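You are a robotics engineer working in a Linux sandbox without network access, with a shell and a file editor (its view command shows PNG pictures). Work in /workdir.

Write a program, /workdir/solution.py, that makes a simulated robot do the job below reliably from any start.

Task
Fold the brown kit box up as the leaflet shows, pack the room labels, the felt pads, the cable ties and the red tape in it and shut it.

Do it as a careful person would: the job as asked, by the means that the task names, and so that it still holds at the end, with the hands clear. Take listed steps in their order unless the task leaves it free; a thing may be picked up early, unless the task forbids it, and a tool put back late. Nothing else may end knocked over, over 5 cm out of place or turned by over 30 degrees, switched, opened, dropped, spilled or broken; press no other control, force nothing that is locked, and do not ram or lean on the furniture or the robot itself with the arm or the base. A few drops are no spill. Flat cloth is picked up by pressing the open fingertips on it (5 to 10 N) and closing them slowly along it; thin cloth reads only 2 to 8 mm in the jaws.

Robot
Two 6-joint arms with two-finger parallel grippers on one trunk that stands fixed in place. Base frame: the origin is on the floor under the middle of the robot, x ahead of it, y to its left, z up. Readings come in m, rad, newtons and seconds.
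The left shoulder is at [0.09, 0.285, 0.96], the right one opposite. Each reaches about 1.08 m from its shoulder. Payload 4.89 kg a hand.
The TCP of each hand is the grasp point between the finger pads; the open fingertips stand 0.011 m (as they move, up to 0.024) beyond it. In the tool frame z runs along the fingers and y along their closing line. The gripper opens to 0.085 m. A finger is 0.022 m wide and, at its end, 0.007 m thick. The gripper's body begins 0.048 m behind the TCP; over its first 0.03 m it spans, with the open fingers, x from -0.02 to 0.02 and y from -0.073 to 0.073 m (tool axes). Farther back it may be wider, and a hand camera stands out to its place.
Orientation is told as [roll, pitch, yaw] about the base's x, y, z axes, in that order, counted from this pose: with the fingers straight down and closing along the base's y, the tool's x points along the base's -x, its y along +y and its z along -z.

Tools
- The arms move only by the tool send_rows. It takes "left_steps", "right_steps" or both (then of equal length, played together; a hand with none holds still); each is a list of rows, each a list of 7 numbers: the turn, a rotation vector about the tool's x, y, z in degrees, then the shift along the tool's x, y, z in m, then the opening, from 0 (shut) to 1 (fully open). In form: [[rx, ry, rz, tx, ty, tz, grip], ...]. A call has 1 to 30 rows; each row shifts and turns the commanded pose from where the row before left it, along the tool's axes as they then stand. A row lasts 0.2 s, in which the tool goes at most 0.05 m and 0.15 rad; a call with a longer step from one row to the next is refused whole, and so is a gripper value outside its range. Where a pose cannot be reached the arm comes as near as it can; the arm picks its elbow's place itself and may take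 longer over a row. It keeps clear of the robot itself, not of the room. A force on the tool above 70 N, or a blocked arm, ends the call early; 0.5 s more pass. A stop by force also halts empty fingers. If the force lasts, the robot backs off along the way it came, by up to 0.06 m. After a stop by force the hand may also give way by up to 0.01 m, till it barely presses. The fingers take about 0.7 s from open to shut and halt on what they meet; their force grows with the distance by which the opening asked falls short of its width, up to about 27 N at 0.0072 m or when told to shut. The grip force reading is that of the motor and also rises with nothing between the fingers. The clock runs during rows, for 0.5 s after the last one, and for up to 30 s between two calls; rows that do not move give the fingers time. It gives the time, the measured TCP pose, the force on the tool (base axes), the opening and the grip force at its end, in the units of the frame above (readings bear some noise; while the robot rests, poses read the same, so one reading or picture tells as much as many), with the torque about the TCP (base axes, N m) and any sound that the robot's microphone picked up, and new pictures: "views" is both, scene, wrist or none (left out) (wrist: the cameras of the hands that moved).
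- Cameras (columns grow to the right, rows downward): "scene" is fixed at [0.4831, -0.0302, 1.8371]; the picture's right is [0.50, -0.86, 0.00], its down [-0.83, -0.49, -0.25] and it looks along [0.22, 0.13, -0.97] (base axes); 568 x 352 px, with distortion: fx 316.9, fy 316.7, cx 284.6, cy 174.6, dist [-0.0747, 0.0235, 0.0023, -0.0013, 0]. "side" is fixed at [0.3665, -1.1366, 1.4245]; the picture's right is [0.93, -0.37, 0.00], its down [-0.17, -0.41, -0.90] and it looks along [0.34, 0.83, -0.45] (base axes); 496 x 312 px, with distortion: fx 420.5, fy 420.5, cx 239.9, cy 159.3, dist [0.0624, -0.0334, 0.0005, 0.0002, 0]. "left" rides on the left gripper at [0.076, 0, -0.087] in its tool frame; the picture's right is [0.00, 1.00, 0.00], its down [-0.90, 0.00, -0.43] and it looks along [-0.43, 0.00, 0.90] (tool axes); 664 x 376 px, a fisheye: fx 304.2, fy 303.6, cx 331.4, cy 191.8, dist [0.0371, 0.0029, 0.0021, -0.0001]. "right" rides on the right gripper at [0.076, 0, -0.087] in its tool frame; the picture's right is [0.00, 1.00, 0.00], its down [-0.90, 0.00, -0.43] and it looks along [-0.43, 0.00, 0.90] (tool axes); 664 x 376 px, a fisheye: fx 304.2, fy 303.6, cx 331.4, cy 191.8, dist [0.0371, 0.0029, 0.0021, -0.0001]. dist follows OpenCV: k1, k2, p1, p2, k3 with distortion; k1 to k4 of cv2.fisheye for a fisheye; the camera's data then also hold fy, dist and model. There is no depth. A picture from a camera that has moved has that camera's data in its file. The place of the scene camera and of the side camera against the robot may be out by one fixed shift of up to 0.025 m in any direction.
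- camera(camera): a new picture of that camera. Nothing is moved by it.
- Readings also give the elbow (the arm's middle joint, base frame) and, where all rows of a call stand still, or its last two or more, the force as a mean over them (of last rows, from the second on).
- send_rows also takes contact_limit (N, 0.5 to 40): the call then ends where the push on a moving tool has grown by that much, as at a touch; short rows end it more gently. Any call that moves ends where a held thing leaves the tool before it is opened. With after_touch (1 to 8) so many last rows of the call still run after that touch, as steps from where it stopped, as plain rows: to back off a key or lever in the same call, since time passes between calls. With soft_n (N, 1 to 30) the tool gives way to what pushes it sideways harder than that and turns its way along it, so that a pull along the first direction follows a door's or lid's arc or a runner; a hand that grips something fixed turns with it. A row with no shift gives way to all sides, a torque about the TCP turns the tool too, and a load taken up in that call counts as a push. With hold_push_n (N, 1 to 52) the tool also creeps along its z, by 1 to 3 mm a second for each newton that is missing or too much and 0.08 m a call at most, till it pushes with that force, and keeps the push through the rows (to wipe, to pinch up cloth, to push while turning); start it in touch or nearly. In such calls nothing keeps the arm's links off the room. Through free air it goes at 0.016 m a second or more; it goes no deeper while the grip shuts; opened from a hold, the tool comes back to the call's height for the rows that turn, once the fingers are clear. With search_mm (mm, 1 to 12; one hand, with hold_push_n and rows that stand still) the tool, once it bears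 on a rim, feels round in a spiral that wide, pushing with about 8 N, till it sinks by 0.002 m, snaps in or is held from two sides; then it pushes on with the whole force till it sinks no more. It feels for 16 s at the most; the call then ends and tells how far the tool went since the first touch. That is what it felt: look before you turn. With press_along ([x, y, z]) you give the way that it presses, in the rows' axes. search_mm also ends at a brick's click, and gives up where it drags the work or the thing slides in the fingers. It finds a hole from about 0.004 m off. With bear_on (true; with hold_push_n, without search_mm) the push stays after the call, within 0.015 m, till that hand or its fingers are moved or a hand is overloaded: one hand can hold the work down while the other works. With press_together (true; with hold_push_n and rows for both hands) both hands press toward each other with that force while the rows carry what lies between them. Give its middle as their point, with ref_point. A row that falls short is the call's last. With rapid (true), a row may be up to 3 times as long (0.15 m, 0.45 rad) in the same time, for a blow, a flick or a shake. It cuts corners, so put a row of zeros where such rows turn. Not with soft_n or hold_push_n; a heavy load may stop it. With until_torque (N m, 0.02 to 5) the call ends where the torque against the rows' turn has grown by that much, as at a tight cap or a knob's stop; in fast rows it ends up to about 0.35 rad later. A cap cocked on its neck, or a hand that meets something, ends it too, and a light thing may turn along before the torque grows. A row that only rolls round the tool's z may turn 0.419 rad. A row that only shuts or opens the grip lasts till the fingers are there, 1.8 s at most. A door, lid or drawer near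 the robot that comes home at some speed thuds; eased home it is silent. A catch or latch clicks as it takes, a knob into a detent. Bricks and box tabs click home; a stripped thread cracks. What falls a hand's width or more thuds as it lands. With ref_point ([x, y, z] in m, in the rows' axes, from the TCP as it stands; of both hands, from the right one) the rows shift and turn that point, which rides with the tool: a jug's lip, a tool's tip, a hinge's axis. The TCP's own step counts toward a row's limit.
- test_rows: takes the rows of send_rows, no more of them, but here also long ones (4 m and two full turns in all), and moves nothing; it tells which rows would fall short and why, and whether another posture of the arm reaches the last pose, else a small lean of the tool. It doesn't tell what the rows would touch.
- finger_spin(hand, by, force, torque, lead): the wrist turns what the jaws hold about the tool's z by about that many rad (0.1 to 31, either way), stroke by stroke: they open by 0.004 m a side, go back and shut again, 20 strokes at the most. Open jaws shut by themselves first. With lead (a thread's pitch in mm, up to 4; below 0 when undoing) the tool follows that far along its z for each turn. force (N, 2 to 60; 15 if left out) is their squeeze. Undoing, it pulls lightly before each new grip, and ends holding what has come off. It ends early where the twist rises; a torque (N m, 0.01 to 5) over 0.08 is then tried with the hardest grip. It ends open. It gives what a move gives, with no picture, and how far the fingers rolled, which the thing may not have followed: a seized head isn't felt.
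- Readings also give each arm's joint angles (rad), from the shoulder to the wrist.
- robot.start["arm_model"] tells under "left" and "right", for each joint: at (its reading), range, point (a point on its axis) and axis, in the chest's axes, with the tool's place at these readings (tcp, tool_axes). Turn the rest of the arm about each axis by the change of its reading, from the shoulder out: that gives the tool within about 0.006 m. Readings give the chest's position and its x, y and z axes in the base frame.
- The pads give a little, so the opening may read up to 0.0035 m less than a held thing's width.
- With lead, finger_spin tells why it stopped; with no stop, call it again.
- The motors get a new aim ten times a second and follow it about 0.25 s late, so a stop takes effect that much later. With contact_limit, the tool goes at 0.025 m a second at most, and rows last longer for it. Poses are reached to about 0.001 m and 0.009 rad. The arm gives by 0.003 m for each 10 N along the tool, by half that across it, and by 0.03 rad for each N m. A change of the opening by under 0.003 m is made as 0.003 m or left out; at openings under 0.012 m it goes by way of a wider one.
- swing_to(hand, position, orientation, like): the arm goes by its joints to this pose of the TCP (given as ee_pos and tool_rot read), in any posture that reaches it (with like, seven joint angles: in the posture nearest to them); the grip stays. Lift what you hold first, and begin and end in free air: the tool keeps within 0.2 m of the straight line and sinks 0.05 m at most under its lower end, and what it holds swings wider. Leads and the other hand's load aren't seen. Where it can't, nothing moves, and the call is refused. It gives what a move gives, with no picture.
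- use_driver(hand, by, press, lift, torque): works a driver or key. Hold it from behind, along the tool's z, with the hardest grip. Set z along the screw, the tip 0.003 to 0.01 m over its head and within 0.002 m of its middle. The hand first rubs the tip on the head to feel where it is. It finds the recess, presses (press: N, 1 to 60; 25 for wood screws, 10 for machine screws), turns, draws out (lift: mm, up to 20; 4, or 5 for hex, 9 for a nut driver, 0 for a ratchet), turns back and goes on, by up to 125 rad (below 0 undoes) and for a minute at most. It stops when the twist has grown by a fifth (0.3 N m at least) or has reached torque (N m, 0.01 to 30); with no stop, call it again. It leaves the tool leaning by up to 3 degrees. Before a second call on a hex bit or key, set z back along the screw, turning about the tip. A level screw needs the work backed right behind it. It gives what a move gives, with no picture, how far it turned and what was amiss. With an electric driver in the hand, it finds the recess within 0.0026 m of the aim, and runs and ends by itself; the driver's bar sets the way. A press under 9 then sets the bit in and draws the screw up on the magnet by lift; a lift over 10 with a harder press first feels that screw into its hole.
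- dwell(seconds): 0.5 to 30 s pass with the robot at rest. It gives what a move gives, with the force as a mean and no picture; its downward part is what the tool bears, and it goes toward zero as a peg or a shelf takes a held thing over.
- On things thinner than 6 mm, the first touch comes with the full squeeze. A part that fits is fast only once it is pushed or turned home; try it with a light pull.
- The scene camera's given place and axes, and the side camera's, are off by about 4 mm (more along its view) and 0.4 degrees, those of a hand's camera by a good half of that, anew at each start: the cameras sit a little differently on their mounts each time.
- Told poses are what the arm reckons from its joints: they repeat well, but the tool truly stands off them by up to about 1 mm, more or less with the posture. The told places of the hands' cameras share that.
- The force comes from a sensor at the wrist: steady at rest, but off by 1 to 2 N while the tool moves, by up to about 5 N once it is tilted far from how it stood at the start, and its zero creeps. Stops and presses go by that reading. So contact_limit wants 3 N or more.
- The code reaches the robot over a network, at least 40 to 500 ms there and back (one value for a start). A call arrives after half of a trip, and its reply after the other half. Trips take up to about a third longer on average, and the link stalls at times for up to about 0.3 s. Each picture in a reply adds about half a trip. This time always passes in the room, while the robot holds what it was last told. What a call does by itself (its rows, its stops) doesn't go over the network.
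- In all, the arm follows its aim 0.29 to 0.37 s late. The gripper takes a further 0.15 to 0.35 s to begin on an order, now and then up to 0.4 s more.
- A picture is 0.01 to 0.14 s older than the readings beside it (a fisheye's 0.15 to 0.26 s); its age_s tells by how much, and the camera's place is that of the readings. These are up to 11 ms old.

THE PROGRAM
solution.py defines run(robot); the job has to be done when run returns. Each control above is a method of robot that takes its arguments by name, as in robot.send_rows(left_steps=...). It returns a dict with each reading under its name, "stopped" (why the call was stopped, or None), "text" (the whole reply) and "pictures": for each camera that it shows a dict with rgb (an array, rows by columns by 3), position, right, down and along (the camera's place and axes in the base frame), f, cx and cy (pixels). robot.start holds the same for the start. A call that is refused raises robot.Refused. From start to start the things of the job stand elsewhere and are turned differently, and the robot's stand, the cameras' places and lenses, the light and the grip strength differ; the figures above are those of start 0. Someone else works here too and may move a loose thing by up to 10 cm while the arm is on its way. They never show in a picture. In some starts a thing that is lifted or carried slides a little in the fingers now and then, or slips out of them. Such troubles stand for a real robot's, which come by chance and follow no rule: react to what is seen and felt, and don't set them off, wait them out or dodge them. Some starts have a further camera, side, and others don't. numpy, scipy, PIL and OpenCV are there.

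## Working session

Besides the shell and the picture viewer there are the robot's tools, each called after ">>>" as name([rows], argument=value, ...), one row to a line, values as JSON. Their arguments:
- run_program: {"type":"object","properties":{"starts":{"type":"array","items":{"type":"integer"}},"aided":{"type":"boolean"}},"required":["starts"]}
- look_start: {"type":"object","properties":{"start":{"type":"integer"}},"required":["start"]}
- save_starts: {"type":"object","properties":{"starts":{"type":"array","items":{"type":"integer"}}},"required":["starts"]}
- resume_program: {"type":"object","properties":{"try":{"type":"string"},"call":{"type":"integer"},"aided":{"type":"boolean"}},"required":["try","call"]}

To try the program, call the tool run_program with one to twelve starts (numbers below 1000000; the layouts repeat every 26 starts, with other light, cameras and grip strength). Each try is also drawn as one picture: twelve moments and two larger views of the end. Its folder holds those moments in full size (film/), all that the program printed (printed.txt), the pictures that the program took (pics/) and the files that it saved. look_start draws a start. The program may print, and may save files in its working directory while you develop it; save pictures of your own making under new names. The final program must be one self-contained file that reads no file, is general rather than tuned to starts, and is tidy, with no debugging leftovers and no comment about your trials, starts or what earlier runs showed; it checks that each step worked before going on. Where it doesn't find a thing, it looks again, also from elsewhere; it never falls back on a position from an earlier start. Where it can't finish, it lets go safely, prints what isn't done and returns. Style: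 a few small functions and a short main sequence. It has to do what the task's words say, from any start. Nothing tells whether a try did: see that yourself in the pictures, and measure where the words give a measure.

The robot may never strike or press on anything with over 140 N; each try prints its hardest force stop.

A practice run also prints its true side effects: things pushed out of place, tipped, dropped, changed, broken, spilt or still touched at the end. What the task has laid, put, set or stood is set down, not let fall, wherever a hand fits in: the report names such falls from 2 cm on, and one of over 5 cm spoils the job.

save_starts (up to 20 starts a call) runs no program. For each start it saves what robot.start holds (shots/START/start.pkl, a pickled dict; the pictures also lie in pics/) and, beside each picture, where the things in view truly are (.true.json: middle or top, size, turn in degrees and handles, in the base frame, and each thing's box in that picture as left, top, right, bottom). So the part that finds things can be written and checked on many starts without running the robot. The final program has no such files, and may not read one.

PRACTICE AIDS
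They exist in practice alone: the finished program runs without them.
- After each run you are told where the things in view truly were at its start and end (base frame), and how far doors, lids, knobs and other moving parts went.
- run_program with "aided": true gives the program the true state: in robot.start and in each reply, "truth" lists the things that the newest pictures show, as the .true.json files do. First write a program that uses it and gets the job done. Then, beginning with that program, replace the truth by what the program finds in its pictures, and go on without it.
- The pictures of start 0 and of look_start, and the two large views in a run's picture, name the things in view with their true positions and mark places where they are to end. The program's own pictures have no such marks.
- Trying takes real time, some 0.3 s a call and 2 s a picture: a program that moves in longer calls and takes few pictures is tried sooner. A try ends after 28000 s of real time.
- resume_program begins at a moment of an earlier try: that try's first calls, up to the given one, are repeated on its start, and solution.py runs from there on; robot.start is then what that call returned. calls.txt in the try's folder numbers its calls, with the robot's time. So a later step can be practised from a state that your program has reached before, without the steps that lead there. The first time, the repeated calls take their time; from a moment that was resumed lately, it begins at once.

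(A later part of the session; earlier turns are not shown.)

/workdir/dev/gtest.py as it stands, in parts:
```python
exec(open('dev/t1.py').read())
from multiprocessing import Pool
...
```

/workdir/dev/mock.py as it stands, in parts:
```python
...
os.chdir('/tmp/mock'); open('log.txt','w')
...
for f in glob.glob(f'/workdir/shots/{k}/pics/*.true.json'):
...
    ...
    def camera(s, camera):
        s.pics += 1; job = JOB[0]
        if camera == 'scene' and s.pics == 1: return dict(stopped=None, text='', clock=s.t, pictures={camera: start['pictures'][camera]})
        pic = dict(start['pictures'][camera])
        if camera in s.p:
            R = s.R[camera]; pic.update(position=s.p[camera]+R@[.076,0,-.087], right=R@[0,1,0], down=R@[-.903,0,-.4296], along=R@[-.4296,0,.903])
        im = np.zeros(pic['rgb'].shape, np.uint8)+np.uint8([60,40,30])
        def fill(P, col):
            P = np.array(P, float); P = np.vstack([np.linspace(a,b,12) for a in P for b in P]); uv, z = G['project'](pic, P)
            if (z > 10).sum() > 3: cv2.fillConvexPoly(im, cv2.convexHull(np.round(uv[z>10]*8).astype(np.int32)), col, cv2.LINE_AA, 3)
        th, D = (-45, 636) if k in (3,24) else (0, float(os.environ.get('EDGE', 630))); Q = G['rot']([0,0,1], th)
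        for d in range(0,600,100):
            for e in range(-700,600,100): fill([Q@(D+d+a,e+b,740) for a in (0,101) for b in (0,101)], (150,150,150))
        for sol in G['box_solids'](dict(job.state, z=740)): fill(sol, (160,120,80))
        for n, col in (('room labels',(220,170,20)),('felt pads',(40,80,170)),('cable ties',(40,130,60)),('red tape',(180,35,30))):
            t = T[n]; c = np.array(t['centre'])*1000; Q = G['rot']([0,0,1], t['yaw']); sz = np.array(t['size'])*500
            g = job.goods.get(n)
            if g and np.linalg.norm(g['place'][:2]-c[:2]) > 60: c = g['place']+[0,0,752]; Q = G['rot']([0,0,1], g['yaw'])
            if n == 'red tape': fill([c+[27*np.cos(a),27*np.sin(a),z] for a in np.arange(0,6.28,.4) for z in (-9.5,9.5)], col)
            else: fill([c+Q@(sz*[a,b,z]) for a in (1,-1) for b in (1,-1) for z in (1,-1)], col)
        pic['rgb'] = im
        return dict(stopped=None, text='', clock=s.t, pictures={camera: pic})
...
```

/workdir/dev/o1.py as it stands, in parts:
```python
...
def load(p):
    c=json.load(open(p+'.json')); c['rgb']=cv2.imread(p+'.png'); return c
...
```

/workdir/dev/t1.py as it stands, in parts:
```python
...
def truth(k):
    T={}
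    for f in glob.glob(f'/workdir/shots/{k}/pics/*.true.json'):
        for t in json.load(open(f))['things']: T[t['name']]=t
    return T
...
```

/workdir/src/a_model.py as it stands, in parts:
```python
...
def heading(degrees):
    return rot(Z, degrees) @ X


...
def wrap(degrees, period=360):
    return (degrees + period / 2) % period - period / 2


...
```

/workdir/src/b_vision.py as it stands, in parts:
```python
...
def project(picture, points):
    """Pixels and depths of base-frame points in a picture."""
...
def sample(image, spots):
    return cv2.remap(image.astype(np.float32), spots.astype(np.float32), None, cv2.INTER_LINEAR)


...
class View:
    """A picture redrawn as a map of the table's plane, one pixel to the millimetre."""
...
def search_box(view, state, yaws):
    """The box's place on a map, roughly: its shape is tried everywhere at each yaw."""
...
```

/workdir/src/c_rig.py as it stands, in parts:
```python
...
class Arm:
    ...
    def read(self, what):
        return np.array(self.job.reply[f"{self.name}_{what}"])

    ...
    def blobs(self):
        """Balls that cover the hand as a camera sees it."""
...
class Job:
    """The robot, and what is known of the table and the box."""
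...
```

View /workdir/view/a.png

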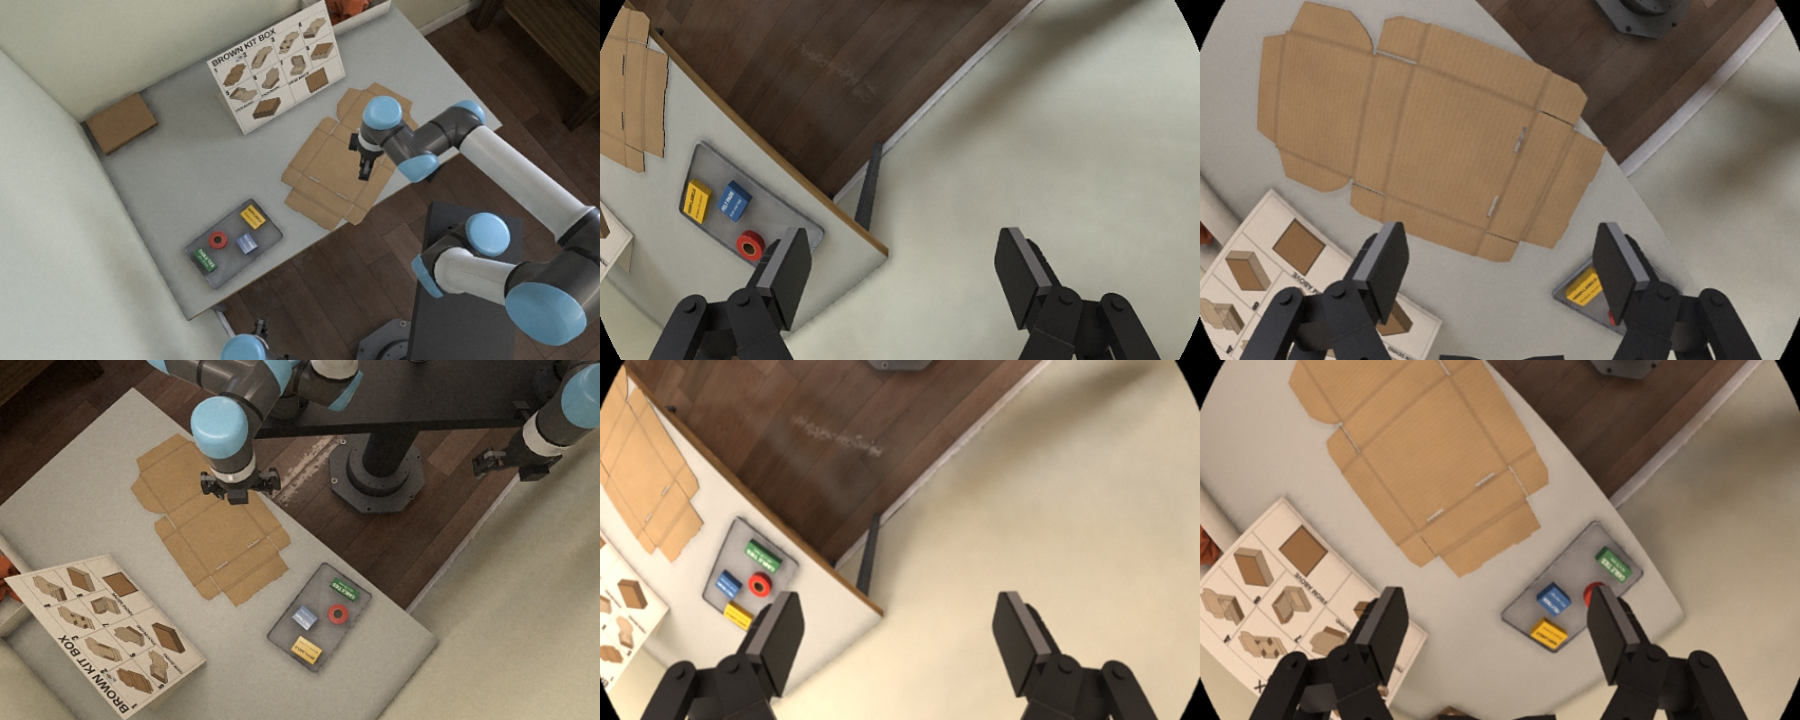

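```bash
cd /workdir; cat > /tmp/a.py <<'E'
exec(open('dev/t1.py').read())
ims=[]
for k in (3,24):
    d=pickle.load(open(f'shots/{k}/start.pkl','rb')); pic=d['pictures']['scene']
    # map: column = s from 700 to -800 ; row = depth from 1400 to 400
    S,D=np.meshgrid(np.arange(700,-800,-2.),np.arange(1450,350,-2.))
    P=D[...,None]*heading(-45)+S[...,None]*heading(45)+740*Z
    px,_=project(pic,P); im=sample(np.asarray(pic['rgb'])[...,::-1],px).astype(np.uint8).copy()
    for s in range(-800,701,100): cv2.line(im,((700-s)//2,0),((700-s)//2,549),(255,255,0),1) if s%200==0 else 0; cv2.putText(im,str(s),((700-s)//2,12),0,0.35,(0,0,255))
    for dd in range(400,1401,100): cv2.line(im,(0,(1450-dd)//2),(749,(1450-dd)//2),(255,255,0),1) if dd%200==0 else 0; cv2.putText(im,str(dd),(0,(1450-dd)//2),0,0.35,(0,0,255))
    side=cv2.resize(np.asarray(d['pictures']['side']['rgb'])[...,::-1],(750,472))
    ims.append(np.vstack([im,side])); print(pic['position'], np.array(pic['position'])@heading(-45)*1000, np.array(pic['position'])@heading(45)*1000)
cv2.imwrite('view/a.png',np.hstack(ims))
E
python3 /tmp/a.py; cat dev/mock.py
```

```text
[ 0.5 -0.1  2.1] 391.17147135239816 262.19519446397186
[ 0.8 -0.4  1.9] 824.6279282197518 238.71924932857854
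"""Kinematic stand-in for the robot: row limits, reach, joint ranges, crude pictures drawn from the program's belief."""
import sys, os, pickle, json, glob, numpy as np, cv2
from scipy.spatial.transform import Rotation as Rot
k = int(sys.argv[1]); os.makedirs('/tmp/mock', exist_ok=True)
G = {'__name__': 'sol'}; exec(compile(open('/workdir/solution.py').read(), 'solution.py', 'exec'), G)
os.chdir('/tmp/mock'); open('log.txt','w')
start = pickle.load(open(f'/workdir/shots/{k}/start.pkl','rb')); T = {}
for f in glob.glob(f'/workdir/shots/{k}/pics/*.true.json'):
    for t in json.load(open(f))['things']: T[t['name']] = t
R0 = np.diag([-1.,1,-1]); JOB = []
_i = G['Job'].__init__
def init(self, robot): _i(self, robot); JOB.append(self)
G['Job'].__init__ = init
def fkj(m, q):
    R, t, ax, pt = np.eye(3), np.zeros(3), [], []
    for i in (0,1,3,4,5,6):
        a, p = np.array(m['axis'][i]), np.array(m['point'][i]); ax.append(R@a); pt.append(t+R@p)
        Q = G['rot'](a, np.degrees(q[len(ax)-1]-m['at'][i])); t = t+R@(p-Q@p); R = R@Q
    p = t+R@m['tcp']
    return p+[0,0,0.96], R@np.array(m['tool_axes']).T, np.array([[*np.cross(a,p-c),*a] for a,c in zip(ax,pt)]).T
def ik(m, q, p, R):
    lo, hi = np.array([m['range'][i] for i in (0,1,3,4,5,6)]).T
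    for it in range(25):
        P, Q, J = fkj(m, q); e = np.r_[p-P, Rot.from_matrix(R@Q.T).as_rotvec()]
        if np.abs(e).max() < 2e-4: break
        q = np.clip(q+np.linalg.solve(J.T@J+1e-5*np.eye(6), J.T@e).clip(-.3,.3), lo, hi)
    return q, np.abs(e).max()
def where():
    f = sys._getframe(); out = []
    while f:
        if f.f_code.co_filename == 'solution.py': out.append('%s:%d' % (f.f_code.co_name, f.f_lineno))
        f = f.f_back
    return '<'.join(out[:4])
class Robot:
    class Refused(Exception): pass
    def __init__(s):
        s.start = dict(start, truth=list(T.values())); s.t = 0; s.calls = 0; s.pics = 0; s.warned = set()
        s.p = {h: np.array(start[h+'_ee_pos']) for h in ('left','right')}; s.R = {h: Rot.from_euler('xyz', start[h+'_tool_rot']).as_matrix()@R0 for h in s.p}
        s.w = {h: 0.085 for h in s.p}; s.q = {h: np.array(start['arm_model'][h]['at'])[[0,1,3,4,5,6]] for h in s.p}
    def warn(s, what, more):
        key = (what, where())
        if key not in s.warned: s.warned.add(key); print('  WARN', what, more, where())
    def reply(s, stopped=None):
        r = dict(stopped=stopped, text='heard: click, click', clock=s.t)
        for h in s.p:
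            r.update({h+'_ee_pos': s.p[h].tolist(), h+'_tool_rot': Rot.from_matrix(s.R[h]@R0.T).as_euler('xyz').tolist(), h+'_force': [0.,0,0], h+'_moment': [0.,0,0], h+'_gripper_width': s.w[h]})
        return r
    def send_rows(s, views=None, contact_limit=None, **kw):
        s.calls += 1
        for h in s.p:
            rows = kw.get(h+'_steps') or []
            assert len(rows) <= 30
            for r in rows:
                assert np.linalg.norm(r[:3]) <= np.degrees(.15) and np.linalg.norm(r[3:6]) <= .05 and 0 <= r[6] <= 1, r
                s.p[h] = s.p[h]+s.R[h]@r[3:6]; s.R[h] = s.R[h]@Rot.from_rotvec(r[:3], degrees=True).as_matrix(); s.w[h] = r[6]*.085; s.t += .2
                s.q[h], e = ik(start['arm_model'][h], s.q[h], s.p[h], s.R[h])
                if e > 2e-3: s.warn('unreachable '+h, (np.round(s.p[h],3), np.round(s.q[h],2)))
                elif s.q[h][2] < 0.25 or abs(s.q[h][5]) > 2.9 or abs(np.sin(s.q[h][4])) < .25: s.warn('near limit '+h, np.round(s.q[h],2))
                s.apart()
                if contact_limit and s.p[h][2]+s.R[h][2,2]*G['tip_length'](1000*s.w[h])/1000 < .7435: return s.reply('as much as was asked')
        s.t += .7
        return s.reply()
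    def balls(s, h):
        w = s.w[h]*500; b = [(0,0,-55,25),(0,0,-100,40),(84,-20,-98,19),(84,20,-98,19),(0,0,-160,42),(0,0,-200,45),(0,0,-242,60)]
        for e in (1,-1): b += [(0,e*(w+3),15,8),(0,e*(w+5),-5,11),(0,e*(w+10),-25,16),(0,e*min(w+42,56),-58,18)]
        b = np.array(b, float); return s.p[h]*1000+b[:,:3]@s.R[h].T, b[:,3]
    def apart(s):
        (a, ra), (b, rb) = s.balls('left'), s.balls('right')
        d = (np.linalg.norm(a[:,None]-b[None], axis=2)-ra[:,None]-rb[None]).min()
        if d < 8: s.warn('hands close', round(d))
    def dwell(s, seconds):
        assert .5 <= seconds <= 30; s.t += seconds; return s.reply()
    def camera(s, camera):
        s.pics += 1; job = JOB[0]
        if camera == 'scene' and s.pics == 1: return dict(stopped=None, text='', clock=s.t, pictures={camera: start['pictures'][camera]})
        pic = dict(start['pictures'][camera])
        if camera in s.p:
            R = s.R[camera]; pic.update(position=s.p[camera]+R@[.076,0,-.087], right=R@[0,1,0], down=R@[-.903,0,-.4296], along=R@[-.4296,0,.903])
        im = np.zeros(pic['rgb'].shape, np.uint8)+np.uint8([60,40,30])
        def fill(P, col):
            P = np.array(P, float); P = np.vstack([np.linspace(a,b,12) for a in P for b in P]); uv, z = G['project'](pic, P)
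            if (z > 10).sum() > 3: cv2.fillConvexPoly(im, cv2.convexHull(np.round(uv[z>10]*8).astype(np.int32)), col, cv2.LINE_AA, 3)
        th, D = (-45, 636) if k in (3,24) else (0, float(os.environ.get('EDGE', 630))); Q = G['rot']([0,0,1], th)
        for d in range(0,600,100):
            for e in range(-700,600,100): fill([Q@(D+d+a,e+b,740) for a in (0,101) for b in (0,101)], (150,150,150))
        for sol in G['box_solids'](dict(job.state, z=740)): fill(sol, (160,120,80))
        for n, col in (('room labels',(220,170,20)),('felt pads',(40,80,170)),('cable ties',(40,130,60)),('red tape',(180,35,30))):
            t = T[n]; c = np.array(t['centre'])*1000; Q = G['rot']([0,0,1], t['yaw']); sz = np.array(t['size'])*500
            g = job.goods.get(n)
            if g and np.linalg.norm(g['place'][:2]-c[:2]) > 60: c = g['place']+[0,0,752]; Q = G['rot']([0,0,1], g['yaw'])
            if n == 'red tape': fill([c+[27*np.cos(a),27*np.sin(a),z] for a in np.arange(0,6.28,.4) for z in (-9.5,9.5)], col)
            else: fill([c+Q@(sz*[a,b,z]) for a in (1,-1) for b in (1,-1) for z in (1,-1)], col)
        pic['rgb'] = im
        return dict(stopped=None, text='', clock=s.t, pictures={camera: pic})
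if 'require' in G and not os.environ.get('STRICT'): G['require'] = lambda *a: None
G['MOCK'] = True; G['MOCK_T'] = T
r = Robot(); G['run'](r); print('mock done: t=%.0f calls=%d pics=%d' % (r.t, r.calls, r.pics))
```

View /workdir/view/a.png

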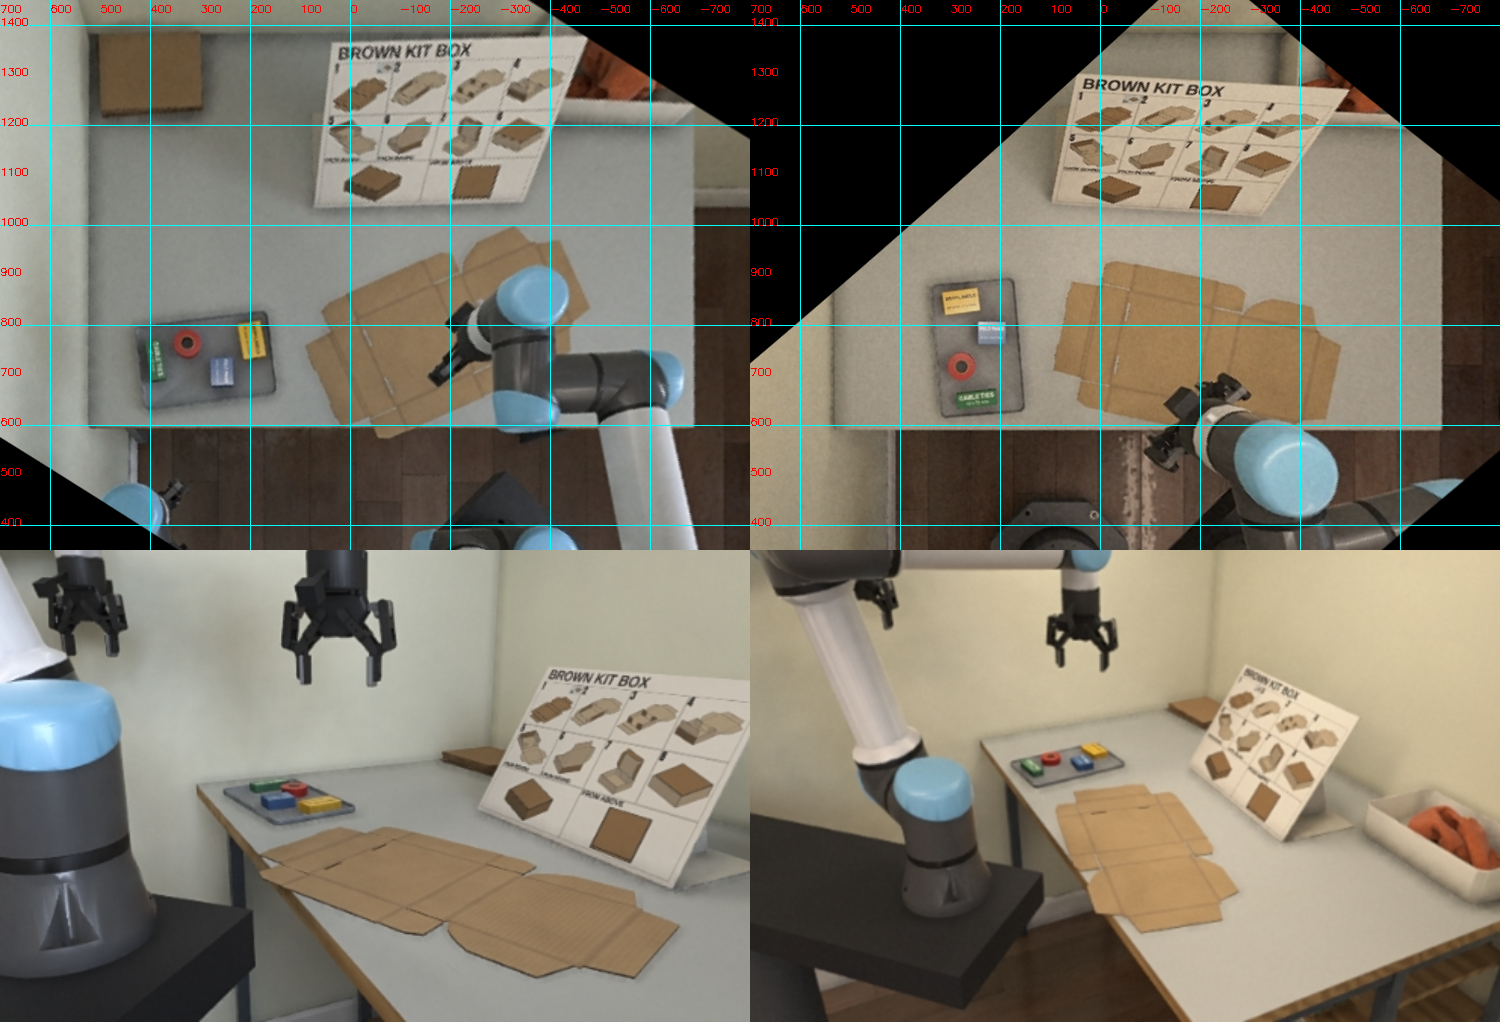

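```bash
cd /workdir; cat > /tmp/a.py <<'E'
exec(open('dev/t1.py').read()+open('src/c_rig.py').read())
from types import SimpleNamespace as NS
for k in range(26):
    d=pickle.load(open(f'shots/{k}/start.pkl','rb')); job=Job(NS(start=d)); t=truth(k)['brown kit box']; out=[]
    for cam in job.fixed_cameras:
        v=View(cam,d['pictures'][cam],(650,-100,740),750,job.left.blobs()+job.right.blobs())
        sc,s=search_box(v,{**job.state,'x':650.,'y':-100.},range(0,360,5))
        out.append('%s %.2f err %4.0f %4.0f %4.0f'%(cam,sc,s['x']-1000*t['centre'][0],s['y']-1000*t['centre'][1],wrap(s['yaw']-t['yaw'])))
    print(k,' | '.join(out), job.left.place, job.right.place)
d=pickle.load(open('shots/3/start.pkl','rb')); pic=d['pictures']['side']
im=cv2.resize(np.asarray(pic['rgb'])[...,::-1],None,fx=2,fy=2)
for z in (737,797):
  for x,y in ((175,-540),(175,-300),(175,0),(-50,-540)):
    p,_=project(pic,np.array([x,y,z],float)); cv2.circle(im,tuple((2*p).astype(int)),4,(0,0,255) if z<750 else (0,255,0),-1)
cv2.imwrite('view/a.png',im)
E
python3 /tmp/a.py
```

```text
0 scene 1.62 err  -11   17   -2 | side 1.80 err   -3   -3   -2 [ 532.6  386.8 1075.4] [ 466.8  -83.6 1141.6]
1 scene 1.80 err    3   -1    1 | side 1.78 err  -25  -37    1 [ 442.2  408.2 1026.1] [552.8 -93.6 980.1]
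2 scene 1.59 err  -17    7    0 | side 1.55 err  -17   -1    0 [ 599.8  372.7 1043.3] [ 554.   -83.9 1070. ]
3 scene 1.12 err  -13   -8    1 | side 1.30 err  -25  -20    1 [ 560.3  -18.  1038.4] [ 400.3 -553.5 1017.8]
4 scene 1.62 err  -22  -14    1 | side 1.89 err  -18  -14    1 [ 544.2  431.4 1133.5] [ 557.8  -52.7 1049.6]
5 scene 1.88 err   10   -2   -1 | side 1.88 err    2  -10   -1 [479.2 434.6 988.3] [ 553.2  -89.7 1022.8]
6 scene 1.54 err  -13    8   -1 | side 1.61 err   -5    0   -1 [469.2 445.4 977.2] [ 560.2  -27.8 1048. ]
7 scene 1.88 err    6   -2    0 | side 1.90 err   10  -18    0 [ 613.3  415.9 1033.4] [ 545.8 -127.8 1059.5]
8 scene 1.42 err   -7  -13    0 | side 1.69 err  -15  -37    0 [ 564.9  384.7 1103.9] [ 620.8 -100.6 1043.3]
9 scene 1.63 err   -3    8    0 | side 1.65 err  -19    0    0 [ 670.8  422.6 1062. ] [ 595.5  -58.4 1024.5]
10 scene 1.59 err  -12    8   -1 | side 1.89 err   -8   -4   -1 [ 452.5  330.8 1023.7] [ 610.5 -104.3 1061.5]
11 scene 1.73 err  -12   -2    0 | side 1.85 err  -20  -18    0 [ 453.5  329.5 1113.9] [ 543.8 -134.9 1071.5]
12 scene 1.56 err   -5  -14    1 | side 1.51 err   -5  -26    1 [ 510.3  505.4 1077. ] [ 560.2  -12.2 1025. ]
13 scene 1.54 err   -1   -1    0 | side 1.73 err  -17  -25    0 [ 590.7  476.3 1025.1] [ 616.7 -109.3 1013.6]
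14 scene 1.83 err   14    6   -2 | side 1.86 err   10   -2   -2 [ 594.6  357.8 1127.7] [ 532.  -174.6 1121. ]
15 scene 1.78 err   -1   14    2 | side 1.73 err   -1   -2   -3 [ 598.8  416.2 1108.8] [ 470.3  -59.  1135.7]
16 scene 1.57 err  -22   13    1 | side 1.83 err  -10   -7    1 [ 535.6  415.6 1032.7] [ 560.   -18.9 1051.2]
17 scene 1.56 err  -14  -13   -1 | side 1.80 err  -22  -17   -1 [ 582.4  369.3 1030.3] [ 559.1  -40.7 1071.3]
18 scene 1.89 err    4  -20    1 | side 1.85 err  -28  -24    1 [ 600.6  379.9 1042.9] [ 602.9 -125.3  986.9]
19 scene 1.57 err  -12   17    1 | side 1.54 err  -28   -3    1 [ 544.8  396.8 1052.5] [ 557.4  -60.7 1005.7]
20 scene 1.26 err   -1    8   -1 | side 1.68 err   -1   -4   -1 [ 487.8  391.  1056.5] [ 553.   -91.5 1121.5]
21 scene 1.53 err   13  -11    0 | side 1.66 err    5   -7    0 [ 478.3  443.3 1065.1] [ 554.3  -83.  1039.2]
22 scene 1.79 err   14   10    1 | side 1.81 err    2  -14    1 [ 598.9  310.2 1129.7] [ 547.8 -115.5 1056.9]
23 scene 1.82 err   -1   10   -2 | side 1.80 err  -21  -14   -2 [ 529.1  350.6 1039.8] [ 530.1 -181.9 1102.3]
24 scene 1.29 err  -14   -2    2 | side 1.53 err  -22    2    2 [ 474.3   -5.1 1144.5] [ 474.6 -512.1 1101.3]
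25 scene 1.65 err   -2   -8    1 | side 1.69 err   -2  -12    1 [ 683.9  423.  1027.1] [ 594.4  -97.3 1061.1]
```

View /workdir/view/a.png

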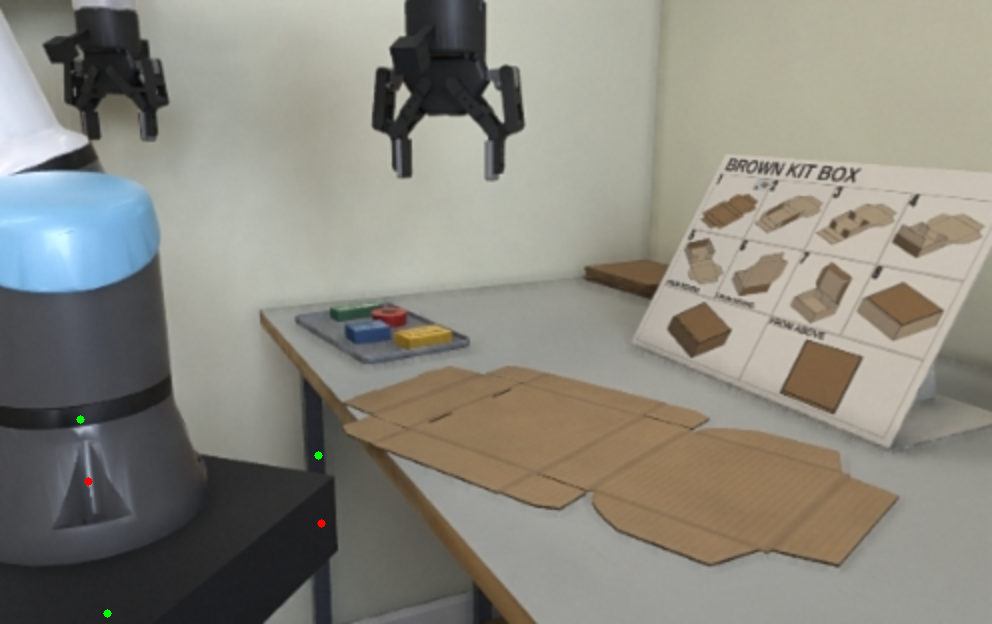

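```bash
cd /workdir; ls; wc -l src/*; cat dev/mk; cat dev/hook.py; ls runs | tail -5
```

```text
dev
pics
runs
shots
solution.py
src
start0
view
  117 src/a_model.py
  244 src/b_vision.py
  186 src/c_rig.py
  106 src/d_find.py
  300 src/e_fold.py
  253 src/f_pack.py
   52 src/g_main.py
 1258 total
#!/bin/bash
cd /workdir; cat src/[a-z]_*.py dev/hook.py "$@" > solution.py; python3 -c "import ast;ast.parse(open('solution.py').read())"

# ---- development hooks
import pickle
np.set_printoptions(precision=1, suppress=True, linewidth=200)
def log(*a):
    with open('log.txt','a') as f: print(*a, file=f)
TRUTH = {}; NV=[0]
_hear = Job.hear
def hear(self, reply):
    _hear(self, reply)
    for t in reply.get('truth') or []: TRUTH[t['name'].replace('brown kit box ','').replace('lid wing','wing').replace('lid flap','flap')] = t
    if reply['stopped'] and 'as much as was asked' not in reply['stopped']: log('   !!', 'c%d' % NC[0], reply['stopped'][:60])
Job.hear = hear
_view = Job.view
def view(self, camera, centre, half=420):
    v = _view(self, camera, centre, half)
    NV[0] += 1
    pickle.dump(dict(camera=camera, pic=self.reply['pictures'][camera], centre=centre, half=half, blobs=self.left.blobs()+self.right.blobs(), state=dict(self.state), edge=self.edge, tint=self.tints[camera], truth=dict(TRUTH), clock=self.reply['clock']), open('v%03d.pkl' % NV[0],'wb'))
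    return v
Job.view = view
def sh(k): return ''.join(w[0] for w in k.split()).upper() if k not in ('lid','flap') else k.upper()
import sys
MOCK = False
def flog(*a):
    with open('moves.txt','a') as f: print(*a, file=f)
def caller():
    f = sys._getframe(2); out = []
    while f and len(out) < 2:
        if f.f_code.co_name not in ('move','travel','dbg_move','back_out','dbg_look'): out.append('%s:%d' % (f.f_code.co_name, f.f_lineno))
        f = f.f_back
    return '<'.join(out)
def tang(): return ' '.join('%s=%.0f' % (sh(k), t['now']) for k, t in TRUTH.items() if abs(t.get('now', 0)) > 1.5)
_move = Arm.move
def dbg_move(self, *a, **k):
    try: return _move(self, *a, **k)
    finally:
        t = TRUTH.get('brown kit box', {})
        flog('c%d t%.0f' % (NC[0], self.job.reply['clock']), self.name[0], caller(), 'e', np.round(self.pose()[0]-self.place).astype(int), 'F', self.force(), 'w%.1f' % self.width(), 'g%.0f' % self.read('finger_force'), ('H%.0f' % self.job.other(self).force()[2]) if self.job.other(self).pressing is not None else '', 'K%d' % self.job.heard.count('click'), t.get('centre'), t.get('yaw'), t.get('tilt'), tang())
Arm.move = dbg_move
NC = [0]; _hear2 = Job.hear
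def hear2(self, reply):
    NC[0] += 1; _hear2(self, reply)
Job.hear = hear2
_locate = locate
def locate(job, view, scan=()):
    ok = _locate(job, view, scan); s = job.state; t = TRUTH.get('brown kit box')
    if t and not MOCK:
        off = ' '.join('%s=%.0f/%.0f' % (sh(k), s.get(k,0), TRUTH[k]['now']) for k in PANELS if k in TRUTH and (k in scan or abs(s.get(k,0)-TRUTH[k]['now']) > 5))
        log('  v%d' % NV[0], view.camera[0], '' if ok else 'LOST', 'err', np.array([s['x']-1000*t['centre'][0], s['y']-1000*t['centre'][1], wrap(s['yaw']-t['yaw'])]), off)
    else: log('  v%d' % NV[0], view.camera[0], '' if ok else 'LOST', '%.0f %.0f %.1f' % (s['x'], s['y'], s['yaw']), ' '.join('%s=%.0f' % (sh(k), s[k]) for k in scan))
    return ok
_attempt = attempt
def attempt(job, step, *details, **k):
    def wrapped(job, *d):
        log('c%d t%.0f' % (NC[0], job.reply['clock']), step.__name__, *d)
        try: return step(job, *d)
        except Exception as e:
            log('  TROUBLE c%d' % NC[0], repr(e)[:150]); raise
        finally: pickle.dump(dict(state=job.state, table=job.table, edge=job.edge, goods=job.goods, tints=job.tints, set_folds=job.set_folds, lifted=job.lifted, heard=job.heard, arms={a.name: (a.place, a.axes, a.opening, a.pressing, a.unloaded) for a in (job.left, job.right)}), open('job%03d.pkl' % NC[0], 'wb'))
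    wrapped.__name__ = step.__name__
    return _attempt(job, wrapped, *details, **k)

_hover = hover
def hover(job, arm, name):
    g = _hover(job, arm, name); t = TRUTH.get(name)
    e = (g['place'][:2] - 1000*np.array(t['centre'][:2]), wrap(g['yaw']-t['yaw'],180), t.get('tilt')) if t and not MOCK else ''
    log('  v%d' % NV[0], name, g['size'], 'fit %.2f' % g['fit'], 'box', (g['place']-job.point((0,0,0))) @ box_frame(job.state)[0][:, :2], *e)
    return g
047_start125
047_start126
047_start127
047_start129
047_start142
```

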